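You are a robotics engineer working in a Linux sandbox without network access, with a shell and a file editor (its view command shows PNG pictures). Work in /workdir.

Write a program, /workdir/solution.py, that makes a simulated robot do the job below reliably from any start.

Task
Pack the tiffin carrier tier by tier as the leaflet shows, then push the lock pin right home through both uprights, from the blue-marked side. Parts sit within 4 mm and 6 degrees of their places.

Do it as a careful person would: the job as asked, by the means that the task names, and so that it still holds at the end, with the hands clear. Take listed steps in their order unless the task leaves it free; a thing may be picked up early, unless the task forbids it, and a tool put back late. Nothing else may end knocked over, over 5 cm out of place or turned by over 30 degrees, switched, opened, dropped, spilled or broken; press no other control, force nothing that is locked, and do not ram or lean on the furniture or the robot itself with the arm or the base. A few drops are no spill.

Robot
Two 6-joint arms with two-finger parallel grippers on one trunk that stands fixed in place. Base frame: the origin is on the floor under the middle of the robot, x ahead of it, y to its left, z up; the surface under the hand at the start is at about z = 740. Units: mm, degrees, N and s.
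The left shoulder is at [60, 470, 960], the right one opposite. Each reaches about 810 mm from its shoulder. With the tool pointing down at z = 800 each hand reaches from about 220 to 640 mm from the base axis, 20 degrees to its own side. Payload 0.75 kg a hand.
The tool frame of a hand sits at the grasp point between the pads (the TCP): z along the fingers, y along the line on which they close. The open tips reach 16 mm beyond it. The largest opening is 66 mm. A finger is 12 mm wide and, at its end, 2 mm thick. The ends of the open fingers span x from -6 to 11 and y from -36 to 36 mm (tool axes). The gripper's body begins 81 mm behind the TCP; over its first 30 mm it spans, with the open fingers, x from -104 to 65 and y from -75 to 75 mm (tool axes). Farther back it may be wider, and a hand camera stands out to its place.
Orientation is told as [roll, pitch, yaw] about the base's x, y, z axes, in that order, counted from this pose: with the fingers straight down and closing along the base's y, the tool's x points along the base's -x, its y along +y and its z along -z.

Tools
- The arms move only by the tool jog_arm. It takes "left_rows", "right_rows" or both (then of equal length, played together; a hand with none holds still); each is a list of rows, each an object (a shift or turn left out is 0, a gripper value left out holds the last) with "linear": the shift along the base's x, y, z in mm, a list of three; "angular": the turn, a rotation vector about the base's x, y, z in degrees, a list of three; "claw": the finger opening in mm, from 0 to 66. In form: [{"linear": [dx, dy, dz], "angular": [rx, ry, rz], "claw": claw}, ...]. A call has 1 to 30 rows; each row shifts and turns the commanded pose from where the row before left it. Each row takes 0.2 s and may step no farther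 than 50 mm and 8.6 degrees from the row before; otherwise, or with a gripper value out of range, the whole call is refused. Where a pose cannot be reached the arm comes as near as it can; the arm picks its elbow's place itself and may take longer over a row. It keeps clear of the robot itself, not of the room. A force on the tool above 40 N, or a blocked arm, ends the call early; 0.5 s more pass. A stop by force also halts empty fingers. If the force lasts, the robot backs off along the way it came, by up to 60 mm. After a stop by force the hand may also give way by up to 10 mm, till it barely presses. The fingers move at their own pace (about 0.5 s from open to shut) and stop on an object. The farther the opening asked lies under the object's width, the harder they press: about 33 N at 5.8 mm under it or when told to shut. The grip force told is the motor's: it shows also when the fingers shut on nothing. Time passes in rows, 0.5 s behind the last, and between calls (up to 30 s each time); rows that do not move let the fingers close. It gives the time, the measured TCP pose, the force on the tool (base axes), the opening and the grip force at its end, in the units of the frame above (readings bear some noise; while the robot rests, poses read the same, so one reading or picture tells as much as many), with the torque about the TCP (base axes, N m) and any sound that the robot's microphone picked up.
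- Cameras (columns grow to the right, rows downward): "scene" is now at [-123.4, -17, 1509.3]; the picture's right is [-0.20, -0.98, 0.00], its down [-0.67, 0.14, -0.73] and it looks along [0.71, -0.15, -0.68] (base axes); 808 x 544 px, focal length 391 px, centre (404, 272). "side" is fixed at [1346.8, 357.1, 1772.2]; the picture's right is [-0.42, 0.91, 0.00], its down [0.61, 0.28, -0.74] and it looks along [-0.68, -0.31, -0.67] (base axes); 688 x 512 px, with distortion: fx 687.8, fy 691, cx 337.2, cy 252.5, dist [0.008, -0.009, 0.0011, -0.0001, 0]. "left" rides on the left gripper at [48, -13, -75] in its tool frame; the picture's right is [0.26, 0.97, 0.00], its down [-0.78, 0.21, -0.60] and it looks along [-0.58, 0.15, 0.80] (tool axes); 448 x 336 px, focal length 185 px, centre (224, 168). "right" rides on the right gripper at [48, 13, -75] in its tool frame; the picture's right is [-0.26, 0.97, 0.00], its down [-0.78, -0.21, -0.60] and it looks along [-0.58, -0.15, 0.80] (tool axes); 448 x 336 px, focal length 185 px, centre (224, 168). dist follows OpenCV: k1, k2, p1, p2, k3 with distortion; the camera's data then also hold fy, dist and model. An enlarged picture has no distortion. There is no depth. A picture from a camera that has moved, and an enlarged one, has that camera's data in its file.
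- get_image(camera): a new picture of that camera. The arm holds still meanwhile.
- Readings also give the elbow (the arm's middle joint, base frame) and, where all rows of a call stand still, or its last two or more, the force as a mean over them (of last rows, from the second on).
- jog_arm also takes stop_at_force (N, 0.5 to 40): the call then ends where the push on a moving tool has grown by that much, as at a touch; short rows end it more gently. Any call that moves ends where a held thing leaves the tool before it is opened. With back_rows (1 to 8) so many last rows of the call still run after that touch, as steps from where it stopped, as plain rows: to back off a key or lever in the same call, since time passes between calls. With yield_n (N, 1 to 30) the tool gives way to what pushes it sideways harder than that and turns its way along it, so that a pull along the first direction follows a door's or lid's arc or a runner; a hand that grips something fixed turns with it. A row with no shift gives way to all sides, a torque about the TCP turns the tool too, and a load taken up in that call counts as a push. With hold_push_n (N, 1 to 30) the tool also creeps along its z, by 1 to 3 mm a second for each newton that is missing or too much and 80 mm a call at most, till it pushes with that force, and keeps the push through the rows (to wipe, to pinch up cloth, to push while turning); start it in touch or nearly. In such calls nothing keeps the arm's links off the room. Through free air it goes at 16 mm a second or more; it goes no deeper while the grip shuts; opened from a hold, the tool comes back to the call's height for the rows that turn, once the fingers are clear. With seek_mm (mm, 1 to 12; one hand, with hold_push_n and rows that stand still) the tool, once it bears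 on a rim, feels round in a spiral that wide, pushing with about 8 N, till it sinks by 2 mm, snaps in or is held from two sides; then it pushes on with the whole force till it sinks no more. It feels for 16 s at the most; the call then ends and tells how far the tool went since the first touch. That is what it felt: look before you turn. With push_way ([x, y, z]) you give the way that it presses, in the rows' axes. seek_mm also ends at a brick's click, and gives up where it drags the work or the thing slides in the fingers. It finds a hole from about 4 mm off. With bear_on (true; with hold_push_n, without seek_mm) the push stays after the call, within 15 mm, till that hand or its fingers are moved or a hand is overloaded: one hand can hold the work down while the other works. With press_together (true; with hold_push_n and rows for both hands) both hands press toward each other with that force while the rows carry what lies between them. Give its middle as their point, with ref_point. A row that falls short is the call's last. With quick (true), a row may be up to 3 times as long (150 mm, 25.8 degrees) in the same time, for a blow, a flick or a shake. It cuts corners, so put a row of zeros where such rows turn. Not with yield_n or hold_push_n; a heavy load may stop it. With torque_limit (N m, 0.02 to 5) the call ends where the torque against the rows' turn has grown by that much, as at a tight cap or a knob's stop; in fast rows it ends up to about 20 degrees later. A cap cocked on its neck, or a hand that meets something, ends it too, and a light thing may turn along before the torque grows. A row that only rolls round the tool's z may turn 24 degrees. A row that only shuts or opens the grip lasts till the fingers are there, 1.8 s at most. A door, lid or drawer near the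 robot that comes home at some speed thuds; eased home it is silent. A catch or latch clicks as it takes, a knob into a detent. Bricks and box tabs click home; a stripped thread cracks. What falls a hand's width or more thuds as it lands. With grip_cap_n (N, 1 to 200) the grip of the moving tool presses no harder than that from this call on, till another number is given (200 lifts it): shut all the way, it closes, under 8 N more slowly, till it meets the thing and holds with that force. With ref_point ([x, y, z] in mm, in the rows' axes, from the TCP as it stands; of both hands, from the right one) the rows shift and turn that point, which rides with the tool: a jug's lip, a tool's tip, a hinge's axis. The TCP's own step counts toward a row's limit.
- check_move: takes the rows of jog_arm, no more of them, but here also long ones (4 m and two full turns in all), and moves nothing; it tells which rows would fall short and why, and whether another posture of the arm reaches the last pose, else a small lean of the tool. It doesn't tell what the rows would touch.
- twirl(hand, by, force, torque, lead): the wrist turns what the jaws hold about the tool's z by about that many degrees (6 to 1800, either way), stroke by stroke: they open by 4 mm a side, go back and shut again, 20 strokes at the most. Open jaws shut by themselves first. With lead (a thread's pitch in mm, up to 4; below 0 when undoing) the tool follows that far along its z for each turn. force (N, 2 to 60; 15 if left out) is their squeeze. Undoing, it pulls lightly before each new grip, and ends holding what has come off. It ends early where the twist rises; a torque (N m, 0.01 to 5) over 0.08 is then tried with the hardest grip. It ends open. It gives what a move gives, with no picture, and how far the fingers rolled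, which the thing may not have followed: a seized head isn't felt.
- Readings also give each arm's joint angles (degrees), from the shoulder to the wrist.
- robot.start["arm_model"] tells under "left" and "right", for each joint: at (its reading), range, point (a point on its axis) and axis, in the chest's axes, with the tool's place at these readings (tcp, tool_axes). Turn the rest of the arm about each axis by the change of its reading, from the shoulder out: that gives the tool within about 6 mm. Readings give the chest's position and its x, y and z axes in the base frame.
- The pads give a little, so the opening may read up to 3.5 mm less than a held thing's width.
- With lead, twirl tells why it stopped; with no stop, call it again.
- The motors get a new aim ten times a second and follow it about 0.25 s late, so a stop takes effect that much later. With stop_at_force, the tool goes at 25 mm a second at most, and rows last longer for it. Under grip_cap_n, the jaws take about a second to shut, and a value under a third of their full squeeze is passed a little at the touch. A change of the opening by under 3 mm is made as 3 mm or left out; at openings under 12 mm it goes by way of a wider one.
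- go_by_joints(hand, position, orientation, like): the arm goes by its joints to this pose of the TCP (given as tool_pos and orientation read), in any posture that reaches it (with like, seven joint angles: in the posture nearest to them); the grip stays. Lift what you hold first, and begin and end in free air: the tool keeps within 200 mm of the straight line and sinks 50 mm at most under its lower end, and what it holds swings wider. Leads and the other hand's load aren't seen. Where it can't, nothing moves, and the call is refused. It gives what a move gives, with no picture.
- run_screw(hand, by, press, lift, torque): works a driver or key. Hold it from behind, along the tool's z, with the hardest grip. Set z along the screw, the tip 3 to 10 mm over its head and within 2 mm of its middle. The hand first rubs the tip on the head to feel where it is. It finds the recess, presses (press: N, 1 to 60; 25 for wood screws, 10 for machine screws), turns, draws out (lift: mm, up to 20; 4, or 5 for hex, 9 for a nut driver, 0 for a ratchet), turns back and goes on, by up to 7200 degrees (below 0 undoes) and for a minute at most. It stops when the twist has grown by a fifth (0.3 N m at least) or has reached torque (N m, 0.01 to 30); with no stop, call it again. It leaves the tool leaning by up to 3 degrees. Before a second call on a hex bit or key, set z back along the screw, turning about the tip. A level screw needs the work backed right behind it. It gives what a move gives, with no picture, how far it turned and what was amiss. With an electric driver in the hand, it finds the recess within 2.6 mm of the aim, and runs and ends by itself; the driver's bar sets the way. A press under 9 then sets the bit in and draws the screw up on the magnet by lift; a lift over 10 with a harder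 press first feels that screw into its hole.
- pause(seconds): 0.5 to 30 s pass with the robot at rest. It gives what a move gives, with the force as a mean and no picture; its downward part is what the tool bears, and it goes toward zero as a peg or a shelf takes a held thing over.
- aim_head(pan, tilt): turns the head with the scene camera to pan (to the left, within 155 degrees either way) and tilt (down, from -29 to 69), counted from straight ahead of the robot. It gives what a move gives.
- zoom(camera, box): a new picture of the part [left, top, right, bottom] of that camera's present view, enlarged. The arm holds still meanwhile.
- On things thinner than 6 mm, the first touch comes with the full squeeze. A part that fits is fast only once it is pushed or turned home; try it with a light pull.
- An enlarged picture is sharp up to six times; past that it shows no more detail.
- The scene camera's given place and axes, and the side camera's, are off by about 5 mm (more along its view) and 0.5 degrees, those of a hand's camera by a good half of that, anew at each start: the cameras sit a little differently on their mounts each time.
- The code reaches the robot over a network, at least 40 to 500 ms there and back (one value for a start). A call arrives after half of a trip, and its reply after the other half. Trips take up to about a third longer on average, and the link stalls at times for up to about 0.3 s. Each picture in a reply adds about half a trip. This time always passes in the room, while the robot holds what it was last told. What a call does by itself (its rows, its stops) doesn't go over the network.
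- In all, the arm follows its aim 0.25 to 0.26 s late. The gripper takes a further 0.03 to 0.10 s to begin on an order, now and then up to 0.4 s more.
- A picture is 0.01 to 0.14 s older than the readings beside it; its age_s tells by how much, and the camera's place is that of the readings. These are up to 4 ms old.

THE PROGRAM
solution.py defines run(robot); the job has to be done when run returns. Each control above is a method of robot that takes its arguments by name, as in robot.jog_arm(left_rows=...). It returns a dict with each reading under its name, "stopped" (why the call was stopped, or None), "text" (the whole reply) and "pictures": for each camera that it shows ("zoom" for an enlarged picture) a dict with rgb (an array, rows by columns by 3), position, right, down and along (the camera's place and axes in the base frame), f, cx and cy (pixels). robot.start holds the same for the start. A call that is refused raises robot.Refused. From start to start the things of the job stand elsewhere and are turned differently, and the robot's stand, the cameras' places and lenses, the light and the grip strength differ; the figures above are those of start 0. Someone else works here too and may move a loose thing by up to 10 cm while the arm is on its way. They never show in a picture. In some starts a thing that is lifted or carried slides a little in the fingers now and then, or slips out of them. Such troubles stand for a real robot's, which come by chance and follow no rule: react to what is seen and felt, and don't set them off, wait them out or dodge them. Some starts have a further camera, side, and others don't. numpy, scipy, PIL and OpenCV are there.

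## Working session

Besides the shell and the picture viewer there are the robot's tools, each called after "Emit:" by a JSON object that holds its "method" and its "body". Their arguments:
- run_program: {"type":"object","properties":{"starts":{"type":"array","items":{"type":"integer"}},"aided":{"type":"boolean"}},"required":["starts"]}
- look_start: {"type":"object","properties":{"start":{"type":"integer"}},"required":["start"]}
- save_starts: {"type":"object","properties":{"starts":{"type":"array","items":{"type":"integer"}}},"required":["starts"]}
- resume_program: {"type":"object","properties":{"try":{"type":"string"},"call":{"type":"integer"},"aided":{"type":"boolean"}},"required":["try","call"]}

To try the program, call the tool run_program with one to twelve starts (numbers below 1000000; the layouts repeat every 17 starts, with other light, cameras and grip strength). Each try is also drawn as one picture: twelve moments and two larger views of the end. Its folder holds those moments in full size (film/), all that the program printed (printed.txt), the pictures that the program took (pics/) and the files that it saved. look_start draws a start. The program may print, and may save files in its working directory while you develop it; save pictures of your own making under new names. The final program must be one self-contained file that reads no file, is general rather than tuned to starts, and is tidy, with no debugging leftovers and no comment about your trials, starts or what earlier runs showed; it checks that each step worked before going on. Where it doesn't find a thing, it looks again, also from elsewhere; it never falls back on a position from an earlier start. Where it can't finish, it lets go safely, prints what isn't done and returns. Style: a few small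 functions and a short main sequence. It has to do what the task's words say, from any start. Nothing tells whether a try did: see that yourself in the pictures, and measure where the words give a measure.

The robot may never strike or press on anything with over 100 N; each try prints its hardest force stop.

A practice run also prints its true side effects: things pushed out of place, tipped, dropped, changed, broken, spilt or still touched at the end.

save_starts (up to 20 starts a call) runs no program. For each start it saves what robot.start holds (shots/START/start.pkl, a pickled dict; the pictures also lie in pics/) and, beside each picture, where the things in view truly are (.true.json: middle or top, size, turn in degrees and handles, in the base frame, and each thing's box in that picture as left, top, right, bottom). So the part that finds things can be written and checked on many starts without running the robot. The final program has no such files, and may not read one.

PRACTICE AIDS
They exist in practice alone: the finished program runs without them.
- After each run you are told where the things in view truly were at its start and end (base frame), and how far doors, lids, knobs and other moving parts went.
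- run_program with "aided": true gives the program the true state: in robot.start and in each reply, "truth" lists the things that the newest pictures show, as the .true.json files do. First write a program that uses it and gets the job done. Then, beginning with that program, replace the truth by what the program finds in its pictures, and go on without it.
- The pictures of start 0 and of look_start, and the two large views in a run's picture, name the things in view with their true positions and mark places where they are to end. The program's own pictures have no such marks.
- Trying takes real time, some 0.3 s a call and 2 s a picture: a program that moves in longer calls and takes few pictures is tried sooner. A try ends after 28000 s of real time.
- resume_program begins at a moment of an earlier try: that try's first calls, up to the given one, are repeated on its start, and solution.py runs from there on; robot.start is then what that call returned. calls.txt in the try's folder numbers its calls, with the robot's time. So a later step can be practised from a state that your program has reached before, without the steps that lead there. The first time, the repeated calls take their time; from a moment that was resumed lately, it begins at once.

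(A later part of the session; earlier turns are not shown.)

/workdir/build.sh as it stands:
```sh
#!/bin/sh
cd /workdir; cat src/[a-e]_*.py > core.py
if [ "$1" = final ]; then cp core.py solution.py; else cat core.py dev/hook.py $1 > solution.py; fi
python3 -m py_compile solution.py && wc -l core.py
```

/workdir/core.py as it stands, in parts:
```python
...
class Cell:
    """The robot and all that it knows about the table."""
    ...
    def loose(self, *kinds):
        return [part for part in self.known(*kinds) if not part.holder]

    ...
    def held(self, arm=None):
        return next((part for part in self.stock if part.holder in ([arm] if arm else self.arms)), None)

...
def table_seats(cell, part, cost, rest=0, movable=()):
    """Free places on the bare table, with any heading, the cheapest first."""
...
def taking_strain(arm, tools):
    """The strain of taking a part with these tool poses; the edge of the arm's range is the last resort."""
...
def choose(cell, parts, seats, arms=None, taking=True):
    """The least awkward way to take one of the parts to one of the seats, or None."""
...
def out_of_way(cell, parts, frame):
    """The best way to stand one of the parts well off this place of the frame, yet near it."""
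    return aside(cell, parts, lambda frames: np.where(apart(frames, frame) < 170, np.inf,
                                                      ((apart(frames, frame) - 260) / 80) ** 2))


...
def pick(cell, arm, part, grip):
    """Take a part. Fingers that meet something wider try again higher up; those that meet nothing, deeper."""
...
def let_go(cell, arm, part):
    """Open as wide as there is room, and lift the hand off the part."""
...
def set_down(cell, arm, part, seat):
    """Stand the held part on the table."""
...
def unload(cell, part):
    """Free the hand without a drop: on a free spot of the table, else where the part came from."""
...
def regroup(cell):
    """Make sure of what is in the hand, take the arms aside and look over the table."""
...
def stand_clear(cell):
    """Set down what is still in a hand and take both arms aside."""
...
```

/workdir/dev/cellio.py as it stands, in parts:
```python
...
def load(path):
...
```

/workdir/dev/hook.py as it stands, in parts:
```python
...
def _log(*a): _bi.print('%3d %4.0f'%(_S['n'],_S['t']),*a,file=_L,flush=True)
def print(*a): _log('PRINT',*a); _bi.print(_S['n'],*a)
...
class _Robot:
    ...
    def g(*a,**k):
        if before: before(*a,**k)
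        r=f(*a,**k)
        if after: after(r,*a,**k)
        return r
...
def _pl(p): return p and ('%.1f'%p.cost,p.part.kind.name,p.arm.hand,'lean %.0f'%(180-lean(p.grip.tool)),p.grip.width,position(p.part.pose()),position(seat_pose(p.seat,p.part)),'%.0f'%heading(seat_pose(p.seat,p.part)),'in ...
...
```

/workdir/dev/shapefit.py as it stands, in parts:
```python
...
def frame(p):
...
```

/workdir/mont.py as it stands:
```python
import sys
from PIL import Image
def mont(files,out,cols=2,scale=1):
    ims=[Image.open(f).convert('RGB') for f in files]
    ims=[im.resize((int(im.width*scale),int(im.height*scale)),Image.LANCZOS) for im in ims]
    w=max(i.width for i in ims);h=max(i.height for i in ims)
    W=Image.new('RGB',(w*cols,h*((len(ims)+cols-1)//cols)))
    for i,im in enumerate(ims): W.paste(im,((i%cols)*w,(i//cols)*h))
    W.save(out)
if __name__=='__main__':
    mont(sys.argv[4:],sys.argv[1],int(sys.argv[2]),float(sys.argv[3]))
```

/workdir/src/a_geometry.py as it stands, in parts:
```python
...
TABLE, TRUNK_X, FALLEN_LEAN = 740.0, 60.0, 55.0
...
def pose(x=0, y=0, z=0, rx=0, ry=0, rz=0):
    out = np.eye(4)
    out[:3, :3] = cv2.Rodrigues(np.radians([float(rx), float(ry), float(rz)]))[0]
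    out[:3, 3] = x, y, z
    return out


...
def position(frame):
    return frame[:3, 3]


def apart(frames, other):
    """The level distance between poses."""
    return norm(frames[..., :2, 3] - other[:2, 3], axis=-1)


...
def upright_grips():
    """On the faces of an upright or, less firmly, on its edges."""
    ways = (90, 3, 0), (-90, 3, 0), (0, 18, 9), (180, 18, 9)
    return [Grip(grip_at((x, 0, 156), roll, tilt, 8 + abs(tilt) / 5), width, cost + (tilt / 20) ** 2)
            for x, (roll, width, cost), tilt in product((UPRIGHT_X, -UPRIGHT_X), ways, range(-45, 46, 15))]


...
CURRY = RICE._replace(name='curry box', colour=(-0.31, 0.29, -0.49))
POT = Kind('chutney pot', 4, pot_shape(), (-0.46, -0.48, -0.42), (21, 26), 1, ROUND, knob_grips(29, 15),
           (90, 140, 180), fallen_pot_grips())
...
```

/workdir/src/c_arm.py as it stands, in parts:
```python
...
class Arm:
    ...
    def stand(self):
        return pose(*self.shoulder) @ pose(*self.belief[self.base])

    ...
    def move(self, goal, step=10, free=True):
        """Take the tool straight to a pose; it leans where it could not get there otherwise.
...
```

```bash
cd /workdir && sed -n '/PICK frame/,/REGROUP/p' runs/038_start109/log.txt | grep -v tight | cut -c1-190 | head -70
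```

```text
 28   22 PICK frame
 28   22 PARK
 30   69  move right 41 to [ 543.8 -128.8  976. ] miss [ 3.1 -1.  -0.2] [ 0.4  0.  -0.1] q [ 32.  47.  34.  11.  89. -48.] F [-16.1, -9.8, -5.1] o 65.9
 31   71  claw 34 34.0
 32   71    fingers True sc 0.88 n 74 d [ 3.4 -1.4 -3.3  0.1 -0.1 -0.1] 
 33   71    right/frame True sc 0.82 n 457 d [-5.7 -2.6 -5.5 -2.6  1.6  1.1] err [4.6 3.1 0.5] h-0.6 l0.1/0
 34   74  move right 8 to [ 538.3 -123.7  935.5] miss [-0.9 -1.3 -1. ] [-0.1  0.2  0.3] q [ 33.  44.  47.   9.  78. -50.] F [14.6, 8.8, 0.3] o 34.0
 35   74    right/frame True sc 0.73 n 429 d [ 0.2  0.3 -0.2 -0.2 -0.   0.1] err [4.4 3.1 0.5] h-0.6 l0.1/0
 36   77  move right 7 to [ 539.3 -118.2  900.7] miss [-0.7 -0.2 -1.2] [-0.1  0.4  0.1] q [ 34.  46.  50.   8.  73. -51.] F [-1.8, -2.2, 1.5] o 34.0
 37   77    right/frame True sc 0.75 n 390 d [-0.3 -0.  -0.1 -0.1 -0.1  0. ] err [4.3 3.  0.5] h-0.6 l0.1/0
 38   80  claw 0 17.6
 39   82  move right 7 to [ 537.9 -118.1  919.1] miss [-2.  -0.3 -6.3] [-0.7  0.6 -0.2] q [ 34.  46.  47.   8.  77. -50.] F [-0.1, -0.4, -7.3] o 17.6
 40   82    right/frame True sc 0.76 0.49 n 320 d [-20.3   0.8  -8.1   0.2   7.6   0.2] err [ 4.   2.8 -0.2] h-0.9 l8.3/8
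 40   82 HELD [([542.0, -63.0, 839.0], 82.0, 8)]
 40   82   choose frame 690 ('0.2', 'frame', 'right', 'lean 22', 18, array([542.7, -72.6, 750.2]), array([550.,   6., 740.]), '45', 'table 0.2') 
 40   82 SET_DOWN frame
 41   87  move right 12 to [499.7 -44.4 929.6] miss [ -0.9  -1.6 -11. ] [-0.2  1.2  0. ] q [45. 40. 57. -3. 61. -1.] F [14.3, 13.3, -4.4] o 17.6
 42   87    right/frame True sc 0.81 0.37 n 295 d [-31.3   0.  -10.8   0.1  11.6  -0.2] err [5.  3.  1.7] h-0.1 l12.9/13
 43   87    scene/frame True sc 0.77 n 327 d [ 1.9 -3.1 -4.3 -0.1  0.4  0.7] err [4.7 2.1 0.7] h0.5 l13.2/13
 44   92  move right 12 to [498.4 -45.4 918.6] miss [-0.5 -0.8 -1.8] [0.3 0.4 0.1] q [46. 33. 76. -4. 36.  0.] F [12.5, 11.4, -4.9] o 17.6
 45   92    right/frame True sc 0.78 0.47 n 252 d [-18.8   0.   -7.3  -0.    7.   -0.1] err [4.8 2.  1.3] h0.6 l7.3/8
 46   92    scene/frame True sc 0.73 n 315 d [ 1.9 -1.7 -3.6  0.2  0.3  0.1] err [4.6 1.9 0.6] h0.7 l7.6/8
 47   96  move right 8 to [498.2 -45.6 909.2] miss [ 0.1  0.  -1. ] [-0.1  0.4  0. ] q [45. 31. 85. -3. 23. -1.] F [8.9, 10.9, -4.7] o 17.6
 48   96    right/frame True sc 0.77 n 232 d [-7.1 -0.2 -3.6 -0.1  3.1  0.2] err [5.5 3.9 0.1] h0.2 l3.5/4
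 49   96    scene/frame True sc 0.73 n 308 d [ 0.3 -1.5 -2.5  0.3  0.  -0.2] err [ 4.9  2.9 -0.1] h0.0 l3.5/4
 50   99  move right 5 to [498.2 -46.3 901.2] miss [1.5 0.5 3.7] [-0.  -0.5  0.3] q [45. 30. 89. -3. 15. -0.] F [7.5, 8.5, -5.6] o 17.6
 50   99 LET_GO frame
 51  101  claw 36 35.7
 52  104  move right 11 to [499.  -43.6 958.9] miss [0.4 1.4 8.8] [-0.1 -1.  -0. ] q [46. 26. 86. -3. 21. -1.] F [0.8, -0.6, -4.7] o 35.7
 53  104    right/frame True sc 0.74 n 214 d [-6.3 -0.2  0.3 -0.1 -0.2 -0.1] err [5.2 4.1 0.5] h-0.2 l0.0/0
 54  104    scene/frame True sc 0.74 n 349 d [ 1.8 -2.1 -1.7 -0.  -0.1 -0. ] err [5.8 4.  0.5] h-0.2 l0.0/0
 54  104 DOWN [([546.0, 4.0, 829.0], 45.0, 0)]
 54  104 REGROUP
 76  114 PICK frame
 76  114 PARK
 78  145  move right 37 to [492.8 -52.8 974. ] miss [3.6 0.6 2.2] [ 0.1 -0.5  0.3] q [45. 29. 70. -3. 49. -0.] F [-7.7, -8.5, -1.6] o 35.7
 79  146  claw 34 35.7
 80  146    right/frame True sc 0.75 n 349 d [ 0.9 -0.1  0.5 -0.  -0.3  0. ] err [5.4 4.1 0.5] h-0.3 l0.0/0
 81  150  move right 8 to [498.4 -47.  932.7] miss [ 1.8 -0.8 -0.4] [ 0.2 -0.3 -0.3] q [45. 33. 72. -3. 44. -1.] F [-2.6, -2.8, 2.3] o 35.7
 82  150    right/frame True sc 0.76 n 352 d [-0.5 -0.3 -0.  -0.1 -0.1 -0.1] err [5.3 4.1 0.5] h-0.3 l0.0/0
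 83  152  move right 7 to [503.  -38.5 900.4] miss [0.1 1.3 1.1] [-0.2 -0.1  0.3] q [46. 37. 72. -3. 41. -0.] F [-7.4, -8.0, 1.4] o 35.7
 84  152    right/frame True sc 0.79 n 355 d [-0.3 -0.1  0.3 -0.  -0.   0. ] err [5.3 4.  0.5] h-0.3 l0.0/0
 85  154  move right 1 to [503.1 -38.7 899.9] miss [0.2 1.2 0.6] [ 0.  -0.2 -0.5] q [46. 36. 72. -3. 40. -1.] F [10.2, 11.6, -1.5] o 35.7
 86  156  claw 0 17.6
 87  158  move right 7 to [501.2 -39.3 916.5] miss [-1.9 -0.4 -8.4] [-0.3  1.3 -0.3] q [46. 36. 69. -3. 45. -1.] F [1.1, 1.1, -8.8] o 17.6
 88  158    right/frame True sc 0.63 n 281 d [-11.5  -1.3  -4.8  -0.7   4.5   0.1] err [6.7 6.4 1.6] h0.1 l5.8/7
 88  158 HELD [([538.0, -3.0, 838.0], 45.0, 7)]
 88  158   choose frame 683 ('26.2', 'frame', 'right', 'lean 35', 18, array([539.1,  -3.7, 750.5]), array([370., -30., 740.]), '-30', 'table 25.2') 
 88  158 SET_DOWN frame
 89  165  move right 24 to [310.    2.6 934.7] miss [-0.6 -1.5 -5.3] [ 0.7  0.4 -0.6] q [ 76.  44.  53. -36.  92. 105.] F [-3.9, -15.1, -4.7] o 17.6
 90  165    right/frame False sc 0.55 0.51 0.36 n 201 d [-34.4   0.2 -23.6   0.5  21.5   0.8] err [23.4 -7.2 17.8] h0.1 l1.0/17
 91  165    scene/frame None sc 0.00 n 0 d [ 0.  0.  0.  0. -0.  0.] err [23.4 -7.2 17.8] h0.1 l1.0/17
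 92  169  move right 6 to [307.4   7.6 923.3] miss [-3.3  3.5  3.4] [-0.7  0.2 -0.3] q [ 76.  44.  55. -37.  89. 107.] F [-1.2, 2.0, 5.1] o 17.6
 93  169    right/frame True sc 0.80 0.49 n 224 d [-26.8  -1.6 -10.6  -0.3  10.1  -0.5] err [ 6.8  3.2 -0.4] h0.2 l10.3/11
 94  169    scene/frame None sc 0.00 n 0 d [ 0.  0.  0. -0. -0. -0.] err [ 6.8  3.2 -0.4] h0.2 l10.3/10
 95  173  move right 10 to [307.9   2.9 906.7] miss [-0.8 -2.8 -4. ] [ 0.6  0.2 -0.3] q [ 79.  48.  56. -45.  91. 111.] F [-0.3, -3.3, -0.1] o 17.6
 96  173    right/frame True sc 0.78 n 210 d [-6.   0.8 -2.7  0.1  2.2  0.3] err [ 5.9  3.1 -0.7] h0.1 l2.4/3
 97  173    scene/frame True sc 0.76 n 71 d [-0.   0.1 -1.1 -0.   0.2  0.1] err [ 5.6  3.1 -1.2] h0.1 l2.6/3
 98  177  move right 5 to [307.9   6.3 901.1] miss [-0.2  0.3  2.7] [-0.   0.1  0.2] q [ 79.  50.  55. -47.  92. 112.] F [-3.5, -15.0, -0.4] o 17.6
 98  177 LET_GO frame
 99  178  claw 36 35.7
100  182  move right 12 to [309.8   7.5 952. ] miss [0.6 0.5 4. ] [-0.6 -0.1  0.4] q [ 79.  47.  50. -49.  96. 108.] F [0.0, 1.0, -4.4] o 35.7
101  182    right/frame True sc 0.74 n 214 d [-3.1 -2.8 -0.6 -0.1 -0.3  0.1] err [7.  4.1 0.5] h0.7 l0.0/0
102  182    scene/frame True sc 0.78 n 56 d [ 0.4  0.1 -1.1  0.1  0.1 -0.1] err [6.7 3.9 0.5] h0.6 l0.0/0
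102  182 DOWN [([363.0, -32.0, 829.0], -31.0, 0)]
102  182 REGROUP
```

```bash
cd /workdir && sed -i 's/(0, 18, 9), (180, 18, 9)/(0, 18, 30), (180, 18, 30)/' src/a_geometry.py && cat > dev/stretch.py <<'EOF'


def _where(name):
    return [(t['centre'], t['yaw'], t['tilt']) for t in _S['truth'].get(name, []) if t['centre'][0] > 600]


def _run(robot):
    cell = Cell(robot)
    regroup(cell)
    arm = cell.arms[1]
    for kind, name, place in ((CURRY, 'curry box', (790, -400)), (POT, 'chutney pot', (790, -540))):
        try:
            part = max(cell.loose(kind), key=lambda p: p.pose()[0, 3])
            way = np.r_[place] - arm.shoulder[:2]
            def to(D): return pose(*arm.shoulder[:2] + way / norm(way) * D, TABLE)
            for D in (690,):
                seats = table_seats(cell, part, lambda frames: apart(frames, to(D)) / 2)[:100]
                pick(cell, arm, part, choose(cell, [part], seats).grip)
                set_down(cell, arm, part, choose(cell, [part], seats).seat); regroup(cell)
            for want, low, high in ((725, 4.3, 5.6), (741, 12, 99)):
                grips = [g for g in kind.grips if low < g.cost < high]
                costs = taking_strain(arm, np.array([part.pose() @ g.tool for g in grips]))
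                _log('STAGE', want, costs.min(), _where(name))
                pick(cell, arm, part, grips[costs.argmin()])
                x, y, _ = position(part.pose()) - arm.stand()[:3, 3]
                D = np.hypot(x, y)
                goal = pose(x / D * (want - D), y / D * (want - D), TABLE - part.pose()[2, 3]) @ arm.pose()
                arm.move(pose(z=15) @ goal, step=5); arm.move(goal, step=4, free=False); let_go(cell, arm, part)
                regroup(cell)
            _log('FAR', _where(name))
            for k in range(4):
                try:
                    plan = out_of_way(cell, [part], cell.frame.pose())
                    _log('PLAN', _pl(plan))
                    if part.holder:
                        set_down(cell, arm, part, plan.seat); _log('DOWN', _where(name)); break
                    pick(cell, arm, part, plan.grip)
                    _log('HELD', _where(name))
                except Trouble as t:
                    print('T', t); regroup(cell)
        except (Trouble, AttributeError, ValueError) as t:
            print('T', t)
            if cell.held(): unload(cell, cell.held())
        regroup(cell)
    stand_clear(cell)
EOF
./build.sh dev/stretch.py
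```

```text
1738 core.py
```

Emit:
{"method": "run_program", "body": {"starts": [109,102], "aided": true}}

```text
start 109: the program ran to its end; ended at 476 s after 249 calls; force stops 0; side effects: none; picture: runs/039_start109/film.png
truly, at the start (base frame, mm): tiffin frame middle [547.0, -54.0, 829.0], turned 81.0 degrees; green tier middle [402.0, 187.0, 773.0], turned 45.0 degrees; rice box middle [632.0, -288.0, 764.0], turned -4.0 degrees; rice box middle [597.0, -379.0, 766.0], turned -25.0 degrees; yellow tier middle [402.0, 333.0, 773.0], turned -45.0 degrees; chutney pot middle [602.0, -176.0, 764.0], turned -120.0 degrees; chutney pot middle [427.0, -284.0, 766.0], turned -90.0 degrees; chutney pot middle [471.0, -351.0, 766.0], turned -155.0 degrees; chutney pot middle [377.0, -503.0, 757.0], turned 81.0 degrees; red tier middle [548.0, 333.0, 773.0], turned 45.0 degrees; curry box middle [504.0, -251.0, 766.0], turned -90.0 degrees; curry box middle [493.0, -502.0, 762.0], turned -87.0 degrees; tiffin lid middle [548.0, 187.0, 762.0], turned -90.0 degrees; lock pin middle [363.0, -322.0, 761.0], turned 87.0 degrees; pot board middle [475.0, -320.0, 750.0], turned -90.0 degrees; tier board middle [475.0, 260.0, 744.0], turned -90.0 degrees
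truly, at the end (base frame, mm): tiffin frame middle [547.0, -54.0, 829.0], turned 81.0 degrees; green tier middle [402.0, 187.0, 773.0], turned 45.0 degrees; rice box middle [633.0, -288.0, 764.0], turned -4.0 degrees; rice box middle [597.0, -379.0, 766.0], turned -25.0 degrees; yellow tier middle [402.0, 333.0, 773.0], turned -45.0 degrees; chutney pot middle [314.0, -91.0, 757.0], turned 111.0 degrees; chutney pot middle [427.0, -284.0, 766.0], turned -90.0 degrees; chutney pot middle [471.0, -351.0, 766.0], turned -155.0 degrees; chutney pot middle [377.0, -503.0, 757.0], turned 81.0 degrees; red tier middle [548.0, 333.0, 773.0], turned 45.0 degrees; curry box middle [540.0, -290.0, 766.0], turned -99.0 degrees; curry box middle [493.0, -502.0, 762.0], turned -87.0 degrees; tiffin lid middle [548.0, 187.0, 762.0], turned -90.0 degrees; lock pin middle [363.0, -322.0, 761.0], turned 86.0 degrees
30 T the curry box is not under the hand

start 102: the program ran to its end; ended at 243 s after 139 calls; force stops 0; side effects: none; picture: runs/039_start102/film.png
truly, at the start (base frame, mm): tiffin frame middle [528.0, -103.0, 829.0], turned -121.0 degrees; green tier middle [397.0, 118.0, 773.0], turned 47.0 degrees; rice box middle [398.0, -572.0, 757.0], turned -169.0 degrees; rice box middle [584.0, -439.0, 766.0], turned -90.0 degrees; yellow tier middle [392.0, 264.0, 773.0], turned -43.0 degrees; chutney pot middle [352.0, -58.0, 757.0], turned 2.0 degrees; chutney pot middle [429.0, -345.0, 766.0], turned 83.0 degrees; chutney pot middle [427.0, -406.0, 766.0], turned -90.0 degrees; chutney pot middle [354.0, -163.0, 757.0], turned -118.0 degrees; red tier middle [538.0, 269.0, 773.0], turned 47.0 degrees; curry box middle [548.0, -328.0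, 766.0], turned 169.0 degrees; curry box middle [504.0, -439.0, 766.0], turned -90.0 degrees; tiffin lid middle [609.0, 77.0, 762.0], turned -172.0 degrees; lock pin middle [363.0, -372.0, 761.0], turned 93.0 degrees; pot board middle [475.0, -370.0, 750.0], turned -90.0 degrees; tier board middle [468.0, 194.0, 744.0], turned -88.0 degrees
truly, at the end (base frame, mm): tiffin frame middle [528.0, -103.0, 829.0], turned -121.0 degrees; green tier middle [397.0, 118.0, 773.0], turned 47.0 degrees; rice box middle [398.0, -572.0, 757.0], turned -169.0 degrees; rice box middle [584.0, -439.0, 766.0], turned -90.0 degrees; yellow tier middle [392.0, 264.0, 773.0], turned -43.0 degrees; chutney pot middle [352.0, -58.0, 757.0], turned 2.0 degrees; chutney pot middle [429.0, -345.0, 766.0], turned 84.0 degrees; chutney pot middle [427.0, -406.0, 766.0], turned -90.0 degrees; chutney pot middle [354.0, -163.0, 757.0], turned -118.0 degrees; red tier middle [538.0, 269.0, 773.0], turned 47.0 degrees; curry box middle [814.0, -381.0, 757.0], turned 59.0 degrees; curry box middle [504.0, -439.0, 766.0], turned -90.0 degrees; tiffin lid middle [609.0, 77.0, 762.0], turned -172.0 degrees; lock pin middle [363.0, -372.0, 761.0], turned 90.0 degrees
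75 T the curry box is not under the hand
109 T the chutney pot is not under the hand
```

```bash
cd /workdir && sed -n '/STAGE 741/,$p' runs/039_start109/log.txt | grep -v -E "tight|scene/|find scene|PARK" | cut -c1-190 | head -70; grep -E "STAGE|PRINT" runs/039_start102/log.txt | cut -c1-200; grep -B6 "PRINT T the chutney" runs/039_start102/log.txt | cut -c1-200
```

```text
152  256 STAGE 741 7.4240899988927875 [([786.0, -538.0, 757.0], 171.0, 0)]
152  256 PICK chutney pot
154  300  move right 44 to [ 754.7 -530.4  847.8] miss [ 1.6 -3.7  2. ] [ 0.3 -0.1  0. ] q [ -1.  49.  68. -47.  14.  51.] F [-8.8, -1.6, 5.9] o 33.4
155  301  claw 31 30.2
156  301    right/chutney pot True sc 0.65 n 109 d [-1.3 -0.9  1.2 -0.3  0.1  0.1] err [ 8.   1.1 -2.5] h0.0 l0.4/0
157  304  move right 7 to [ 768.8 -535.3  810.9] miss [-1.1 -4.5  0.4] [ 0.3 -0.2 -0.2] q [ -1.  56.  62. -48.  13.  51.] F [-9.1, -0.9, 6.6] o 30.2
158  306  move right 3 to [ 771.4 -531.1  810.9] miss [ 1.6 -0.3  0.5] [ 0.   0.1 -0.3] q [ -1.  57.  61. -45.  14.  48.] F [-12.4, -1.7, 5.2] o 30.2
159  306    right/chutney pot True sc 0.61 n 126 d [-0.4 -1.2  0.4 -0.1  0.2 -0. ] err [ 7.7  1.2 -2.4] h0.0 l0.4/0
160  308  move right 7 to [ 784.5 -534.9  779.9] miss [-0.  -0.4  0.7] [0.1 0.1 0.2] q [ -1.  63.  53. -42.  15.  46.] F [-13.2, -0.8, 5.6] o 30.2
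161  308    right/chutney pot True sc 0.62 n 128 d [-0.3 -0.4  0.2  0.1 -0.2 -0. ] err [ 7.6  1.3 -2.3] h0.0 l0.3/0
162  310  claw 0 13.2
163  313  move right 7 to [ 784.2 -537.4  799.7] miss [-1.2 -1.9 -5.4] [0.3 0.5 0.1] q [ -2.  61.  54. -38.  16.  42.] F [13.2, 1.5, -8.8] o 13.2
164  313    right/chutney pot True sc 0.68 n 116 d [ 0.9  0.3  0.4  0.5  0.3 -0. ] err [ 6.5  0.5 -2.3] h0.0 l0.7/0
165  316  move right 5 to [ 799.1 -541.7  796.5] miss [ 0.4 -2.9 -0.6] [ 0.2 -0.  -0.2] q [ -2.  66.  45. -32.  20.  34.] F [-14.3, -0.4, 5.3] o 13.2
166  318  move right 6 to [ 797.7 -538.6  780.4] miss [-1.1  0.2 -1.7] [0.3 0.3 0.1] q [ -2.  67.  45. -34.  19.  37.] F [-12.1, -1.4, 4.6] o 13.2
166  318 LET_GO chutney pot
167  319  claw 33 33.2
168  323  move right 12 to [ 799.  -538.6  821.9] miss [-0.1 -0.2 -4.9] [0.2 0.1 0.1] q [ -2.  63.  46. -30.  21.  33.] F [12.1, -0.6, -5.7] o 33.2
168  323 REGROUP
170  335  move right 49 to [ 209.9 -599.3 1086.3] miss [-0.   0.6 -3.8] [ 0.7 -0.4  0.5] q [-41. -39. 119.  -3.  89.  -2.] F [4.0, -1.9, 3.8] o 33.2
194  335 SURVEY missing ['curry box'] fences 1866
194  335 FAR [([799.0, -541.0, 757.0], 171.0, 0)]
194  335   choose chutney pot 697 ('15.4', 'chutney pot', 'right', 'lean 51', 15, array([ 806.6, -540. ,  738.1]), array([322.,  66., 740.]), '60', 'table 0.0') 
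194  335 PLAN ('15.4', 'chutney pot', 'right', 'lean 51', 15, array([ 806.6, -540. ,  738.1]), array([322.,  66., 740.]), '60', 'table 0.0')
194  335 PICK chutney pot
196  378  move right 45 to [ 766.7 -546.9  844.8] miss [ 0.1 -6.5  0.5] [0.8 0.3 0.3] q [ -7.  52.  62.  15.  15. -22.] F [-13.4, 2.8, 3.3] o 33.2
197  379  claw 31 30.2
198  379    right/chutney pot True sc 0.65 n 118 d [ 0.1  0.  -0.3  0.  -0.1  0. ] err [ 7.6  0.9 -2. ] h0.0 l0.3/0
199  382  move right 8 to [ 783.7 -545.4  808.2] miss [-0.1 -5.2  0.2] [ 0.7 -0.2  0.1] q [ -6.  60.  55.  15.  14. -22.] F [-14.1, 3.3, 5.1] o 30.2
200  384  move right 3 to [ 784.3 -544.   808.7] miss [ 0.5 -3.8  0.6] [0.4 0.  0.1] q [ -6.  60.  54.  15.  15. -22.] F [-14.9, 1.9, 3.6] o 30.2
201  386  move right 3 to [ 782.8 -540.6  805.2] miss [-1.  -0.3 -2.9] [-0.   0.2 -0.2] q [ -6.  60.  55.  17.  15. -24.] F [15.7, -3.6, -6.1] o 30.2
202  388  move right 3 to [ 784.1 -540.6  808.3] miss [ 0.2 -0.4  0.2] [ 0.3  0.1 -0.3] q [ -6.  60.  54.  15.  15. -23.] F [7.6, -2.4, -5.3] o 30.2
203  388    right/chutney pot True sc 0.63 n 128 d [-0.6 -0.8  0.5 -0.2  0.2 -0. ] err [ 7.4  1.  -1.8] h0.0 l0.4/0
204  391  move right 7 to [ 799.5 -540.9  777.2] miss [ 0.8 -0.8  0.6] [ 0.1 -0.1 -0.4] q [ -6.  68.  44.  13.  17. -21.] F [-17.5, 2.2, 4.4] o 30.2
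205  391    right/chutney pot True sc 0.59 n 123 d [-0.  -0.3 -0.1  0.1  0.  -0. ] err [ 7.3  1.  -1.8] h0.0 l0.4/0
206  393  claw 0 13.2
207  395  move right 7 to [ 798.3 -539.5  795.3] miss [-1.7  0.7 -7.5] [-0.2  0.5 -0.3] q [ -6.  65.  46.  12.  18. -20.] F [11.8, -2.6, -6.9] o 13.2
208  395    right/chutney pot True sc 0.63 n 109 d [0.2 0.5 0.4 0.4 0.2 0. ] err [ 7.8  0.5 -1.9] h0.0 l0.7/0
208  395 HELD [([797.0, -540.0, 775.0], 171.0, 0)]
208  395   choose chutney pot 697 ('1.4', 'chutney pot', 'right', 'lean 51', 15, array([ 804.8, -539.3,  756.1]), array([322., -90., 740.]), '-135', 'table 0.1') 
208  395 PLAN ('1.4', 'chutney pot', 'right', 'lean 51', 15, array([ 804.8, -539.3,  756.1]), array([322., -90., 740.]), '-135', 'table 0.1')
208  395 SET_DOWN chutney pot
210  410  move right 55 to [318.3 -88.  816.9] miss [-0.5 -4.  -2.2] [ 2.   1.  -2.9] q [ 72.  56.  61. -37. 100. 133.] F [-3.6, -10.2, 2.6] o 13.2
211  410    right/chutney pot True sc 0.65 n 108 d [-0.1 -0.2 -0.1 -0.2  0.  -0. ] err [ 7.   1.  -1.5] h0.0 l3.8/4
213  413  move right 7 to [316.4 -84.  797.7] miss [-2.5  0.2 -1.6] [ 0.7  1.1 -1.1] q [ 73.  58.  61. -37.  98. 136.] F [-1.3, -5.1, 2.1] o 13.2
214  413    right/chutney pot True sc 0.65 n 107 d [-0.1 -0.2 -0.  -0.   0.1 -0. ] err [ 6.8  1.4 -1.8] h0.0 l1.7/2
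216  416  move right 5 to [317.  -85.3 786. ] miss [-1.9 -1.1 -3.3] [ 0.6  0.3 -0.6] q [ 73.  60.  60. -38.  98. 137.] F [-2.8, -11.9, 3.8] o 13.2
217  416    right/chutney pot True sc 0.63 n 107 d [-0.1 -0.1  0.  -0.  -0.  -0. ] err [ 7.8  0.9 -2.4] h0.0 l1.0/1
219  419  move right 5 to [317.9 -84.6 777.8] miss [-1.  -0.3  1. ] [ 0.2 -0.1 -0.2] q [ 73.  61.  59. -38.  97. 138.] F [-3.3, -11.4, 4.7] o 13.2
219  419 LET_GO chutney pot
220  421  claw 33 33.2
221  424  move right 12 to [316.7 -84.3 819.2] miss [-1.2  0.1 -2.5] [ 0.   0.2 -0.4] q [ 73.  56.  61. -39. 100. 135.] F [3.7, 13.0, -6.0] o 33.2
222  424    right/chutney pot True sc 0.74 n 107 d [-0.3  0.6  0.6  0.1  0.6 -0. ] err [ 7.1  0.5 -2.3] h0.0 l0.3/0
223  424 DOWN []
223  424 REGROUP
225  437  move right 49 to [ 211.8 -597.7 1088.1] miss [ 1.7  2.3 -1.9] [-0.1  0.3  0.1] q [-41. -39. 118.  -3.  90.  -2.] F [4.4, -0.8, 2.8] o 33.2
249  437 SURVEY missing ['curry box'] fences 1866
249  437 END real 369 cpu 175
 69  110 STAGE 725 0.11102296249443618 [([744.0, -408.0, 757.0], 59.0, 0)]
 75  132 PRINT T the curry box is not under the hand
109  194 PRINT T the chutney pot is not under the hand
104  188  claw 31 32.6
105  188    right/chutney pot True sc 0.81 n 123 d [-0.4  0.9 -1.3  0.2  0.4 -0. ] err [-1.5  3.3 -4.6] h-0.0 l0.1/0
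106  191  move right 7 to [ 446.6 -335.9  812.4] miss [ 0.8  0.8 -1.9] [ 0.1 -0.  -0.1] q [17. 48. 69.  3. 99.  1.] F [1.1, 1.5, 3.6] o 32.6
107  191    right/chutney pot True sc 0.77 n 109 d [-0.1  0.1 -0.4  0.   0.1  0. ] err [-1.5  3.3 -4.7] h-0.0 l0.2/0
108  194  move right 7 to [ 435.9 -339.6  781.2] miss [ 0.3 -0.2  0.3] [ 0.  -0.1 -0.1] q [17. 49. 74.  3. 94.  1.] F [4.4, 0.9, 4.7] o 32.6
109  194    right/chutney pot False sc 0.53 0.50 0.46 n 91 d [-0.3 -0.1 -0.1  0.2  0.2  0.2] err [-1.5  3.3 -4.7] h-0.0 l0.2/0
109  194 PRINT T the chutney pot is not under the hand
```

```bash
cd /workdir && python3 mont.py /tmp/m.png 3 1 runs/039_start102/o0105.jpg runs/039_start102/o0107.jpg runs/039_start102/o0109.jpg; grep "curry box" runs/039_start109/log.txt | grep find | cut -c1-170 | head -8; cat > dev/scores.py <<'EOF'
import pickle,glob,sys,numpy as np,collections
sys.path.insert(0,'/workdir')
N={'frame':'tiffin frame','lid':'tiffin lid'}
C={'frame':(0,0,89.5),'lid':(0,0,13),'rice box':(0,3.1,17),'curry box':(0,3.1,17),'chutney pot':(0,0,17),'lock pin':(78,0,0)}
S=collections.defaultdict(list)
for d in sorted(glob.glob('/workdir/runs/03[0-9]_start*')+glob.glob('/workdir/runs/02[3-9]_start*')):
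    try: R=pickle.load(open(d+'/rec.pkl','rb'))
    except Exception: continue
    for r in R:
        if '/' not in r['tag'] or r['tag'].startswith('find') or r['cam'] is None or r['ok'] is None: continue
        cam,k=r['tag'].split('/'); ts=r['truth'].get(N.get(k,k))
        if not ts: continue
        c=(r['cam']@r['pose']@np.r_[C.get(k,(0,0,24)),1])[:3]; e=min(np.linalg.norm(c-t['centre']) for t in ts)
        S[k,cam=='scene','here' if e<13 else 'gone' if e>22 else 'near'].append((round(r['score'],2),d[14:],r['pic'],r['ok']))
for k in sorted(S):
    v=sorted(S[k]); s=[x[0] for x in v]
    if k[2]=='here': print(k,len(v),'low',s[:10],'p1 %.2f p10 %.2f'%tuple(np.percentile(s,(1,10))))
    elif k[2]=='gone': print(k,len(v),'high',s[::-1][:10])
print([x for x in sorted(S['chutney pot',False,'here'])[:14]])
EOF
python3 dev/scores.py
```

```text
 15   22    find scene curry box [ 511.2 -250.4  745. ] x1 True sc 0.77 0.77 0.77 n 174 d [-1.9 -5.1  6.1  0.  -0.1 -0.1] err [10.7  1.5 -2.8] h-0.2 l0.0/0
 16   22    find scene curry box [ 496.9 -496.8  745. ] x1 True sc 0.61 0.61 0.61 n 181 d [-2.5 -2.6  2.7 -0.   0.   0. ] err [7.2 4.6 0.7] h0.3 l6.4/6
 47   74    find scene curry box [ 541.5 -300.2  745. ] x1 False sc 0.63 0.63 0.63 n 171 d [-0.7 -2.7  2.9  0.2 -0.   0. ] 
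 48   74    find scene curry box [ 479.3 -614.7  745. ] x1 False sc 0.48 0.48 0.48 n 126 d [ 0. -0. -0. -0. -0.  0.] 
 49   74    find scene curry box [ 699.4 -656.8  745. ] x1 False sc 0.50 0.49 0.48 n 180 d [-21.3   3.7   0.3   0.1   0.2  -0.9] 
 50   74    find scene curry box [ 498.3 -653.2  745. ] x1 False sc 0.45 0.45 0.44 n 173 d [-10.7  -3.1   1.2   0.6   1.1   5.3] 
 51   74    find scene curry box [ 544.5 -286.9  745. ] x1 False sc 0.65 0.65 0.65 n 171 d [-2.8 -1.3  2.5 -7.4 -0.5  0.9] 
 52   74    find scene curry box [ 258.6 -611.9  745. ] x1 False sc 0.29 0.29 0.27 n 179 d [-2.1  0.   2.   0.   0.6  0. ] 
('chutney pot', False, 'gone') 4 high [np.float64(0.32), np.float64(0.03), np.float64(0.01), np.float64(0.0)]
('chutney pot', False, 'here') 1849 low [np.float64(0.4), np.float64(0.43), np.float64(0.43), np.float64(0.43), np.float64(0.45), np.float64(0.49), np.float64(0.53), np.float64(0.53), np.float64(0.55), np.float64(0.55)] p1 0.59 p10 0.71
('chutney pot', True, 'gone') 7 high [np.float64(0.67), np.float64(0.67), np.float64(0.66), np.float64(0.66), np.float64(0.66), np.float64(0.65), np.float64(0.58)]
('chutney pot', True, 'here') 1448 low [np.float64(0.58), np.float64(0.58), np.float64(0.58), np.float64(0.59), np.float64(0.6), np.float64(0.61), np.float64(0.61), np.float64(0.61), np.float64(0.62), np.float64(0.62)] p1 0.63 p10 0.69
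('curry box', False, 'gone') 21 high [np.float64(0.8), np.float64(0.8), np.float64(0.78), np.float64(0.77), np.float64(0.73), np.float64(0.72), np.float64(0.71), np.float64(0.69), np.float64(0.37), np.float64(0.37)]
('curry box', False, 'here') 857 low [np.float64(0.59), np.float64(0.61), np.float64(0.61), np.float64(0.61), np.float64(0.61), np.float64(0.62), np.float64(0.62), np.float64(0.63), np.float64(0.63), np.float64(0.63)] p1 0.63 p10 0.70
('curry box', True, 'gone') 20 high [np.float64(0.82), np.float64(0.81), np.float64(0.8), np.float64(0.78), np.float64(0.73), np.float64(0.72), np.float64(0.72), np.float64(0.62), np.float64(0.61), np.float64(0.6)]
('curry box', True, 'here') 706 low [np.float64(0.57), np.float64(0.57), np.float64(0.57), np.float64(0.58), np.float64(0.58), np.float64(0.59), np.float64(0.59), np.float64(0.59), np.float64(0.59), np.float64(0.6)] p1 0.59 p10 0.70
('frame', False, 'gone') 8 high [np.float64(0.59), np.float64(0.59), np.float64(0.55), np.float64(0.42), np.float64(0.41), np.float64(0.37), np.float64(0.36), np.float64(0.22)]
('frame', False, 'here') 2343 low [np.float64(0.43), np.float64(0.48), np.float64(0.5), np.float64(0.5), np.float64(0.51), np.float64(0.51), np.float64(0.52), np.float64(0.52), np.float64(0.53), np.float64(0.53)] p1 0.56 p10 0.65
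('frame', True, 'gone') 2 high [np.float64(0.16), np.float64(0.12)]
('frame', True, 'here') 3308 low [np.float64(0.46), np.float64(0.55), np.float64(0.56), np.float64(0.56), np.float64(0.57), np.float64(0.57), np.float64(0.57), np.float64(0.57), np.float64(0.57), np.float64(0.58)] p1 0.64 p10 0.73
('green tier', False, 'gone') 1 high [np.float64(0.87)]
('green tier', False, 'here') 1045 low [np.float64(0.5), np.float64(0.55), np.float64(0.59), np.float64(0.59), np.float64(0.59), np.float64(0.59), np.float64(0.59), np.float64(0.59), np.float64(0.6), np.float64(0.61)] p1 0.61 p10 0.72
('green tier', True, 'here') 909 low [np.float64(0.59), np.float64(0.63), np.float64(0.64), np.float64(0.65), np.float64(0.65), np.float64(0.66), np.float64(0.68), np.float64(0.69), np.float64(0.69), np.float64(0.69)] p1 0.69 p10 0.77
('lid', False, 'here') 388 low [np.float64(0.64), np.float64(0.66), np.float64(0.67), np.float64(0.68), np.float64(0.71), np.float64(0.71), np.float64(0.71), np.float64(0.71), np.float64(0.71), np.float64(0.71)] p1 0.71 p10 0.80
('lid', True, 'here') 422 low [np.float64(0.66), np.float64(0.8), np.float64(0.8), np.float64(0.81), np.float64(0.81), np.float64(0.81), np.float64(0.82), np.float64(0.82), np.float64(0.82), np.float64(0.82)] p1 0.81 p10 0.84
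('lock pin', False, 'gone') 2 high [np.float64(0.6), np.float64(0.3)]
('lock pin', False, 'here') 617 low [np.float64(0.52), np.float64(0.56), np.float64(0.56), np.float64(0.59), np.float64(0.6), np.float64(0.6), np.float64(0.61), np.float64(0.62), np.float64(0.63), np.float64(0.63)] p1 0.61 p10 0.73
('lock pin', True, 'here') 636 low [np.float64(0.58), np.float64(0.58), np.float64(0.58), np.float64(0.58), np.float64(0.59), np.float64(0.59), np.float64(0.59), np.float64(0.59), np.float64(0.6), np.float64(0.6)] p1 0.59 p10 0.67
('red tier', False, 'gone') 2 high [np.float64(0.39), np.float64(0.31)]
('red tier', False, 'here') 1110 low [np.float64(0.6), np.float64(0.62), np.float64(0.63), np.float64(0.63), np.float64(0.64), np.float64(0.64), np.float64(0.65), np.float64(0.65), np.float64(0.65), np.float64(0.65)] p1 0.66 p10 0.74
('red tier', True, 'gone') 2 high [np.float64(0.14), np.float64(0.14)]
('red tier', True, 'here') 1370 low [np.float64(0.57), np.float64(0.58), np.float64(0.59), np.float64(0.6), np.float64(0.63), np.float64(0.65), np.float64(0.65), np.float64(0.66), np.float64(0.66), np.float64(0.66)] p1 0.67 p10 0.76
('rice box', False, 'gone') 4 high [np.float64(0.39), np.float64(0.33), np.float64(0.3), np.float64(0.1)]
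('rice box', False, 'here') 1157 low [np.float64(0.53), np.float64(0.53), np.float64(0.53), np.float64(0.54), np.float64(0.55), np.float64(0.56), np.float64(0.56), np.float64(0.57), np.float64(0.57), np.float64(0.58)] p1 0.59 p10 0.67
('rice box', True, 'gone') 14 high [np.float64(0.72), np.float64(0.62), np.float64(0.62), np.float64(0.61), np.float64(0.61), np.float64(0.61), np.float64(0.61), np.float64(0.6), np.float64(0.6), np.float64(0.6)]
('rice box', True, 'here') 699 low [np.float64(0.56), np.float64(0.57), np.float64(0.57), np.float64(0.58), np.float64(0.58), np.float64(0.58), np.float64(0.59), np.float64(0.59), np.float64(0.59), np.float64(0.59)] p1 0.59 p10 0.66
('yellow tier', False, 'here') 1398 low [np.float64(0.6), np.float64(0.62), np.float64(0.62), np.float64(0.63), np.float64(0.64), np.float64(0.64), np.float64(0.64), np.float64(0.64), np.float64(0.65), np.float64(0.66)] p1 0.68 p10 0.75
('yellow tier', True, 'here') 1340 low [np.float64(0.58), np.float64(0.61), np.float64(0.61), np.float64(0.64), np.float64(0.64), np.float64(0.66), np.float64(0.67), np.float64(0.68), np.float64(0.69), np.float64(0.69)] p1 0.71 p10 0.79
[(np.float64(0.4), '023_start37', 430, False), (np.float64(0.43), '023_start37', 387, False), (np.float64(0.43), '031_start67', 357, False), (np.float64(0.43), '031_start71', 447, False), (np.float64(0.45), '023_start37', 405, False), (np.float64(0.49), '027_start0', 53, True), (np.float64(0.53), '027_start0', 55, True), (np.float64(0.53), '039_start102', 109, False), (np.float64(0.55), '023_start37', 426, True), (np.float64(0.55), '023_start37', 431, True), (np.float64(0.55), '023_start64', 431, True), (np.float64(0.56), '032_start85', 257, True), (np.float64(0.57), '023_start37', 401, True), (np.float64(0.57), '031_start71', 448, True)]
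```

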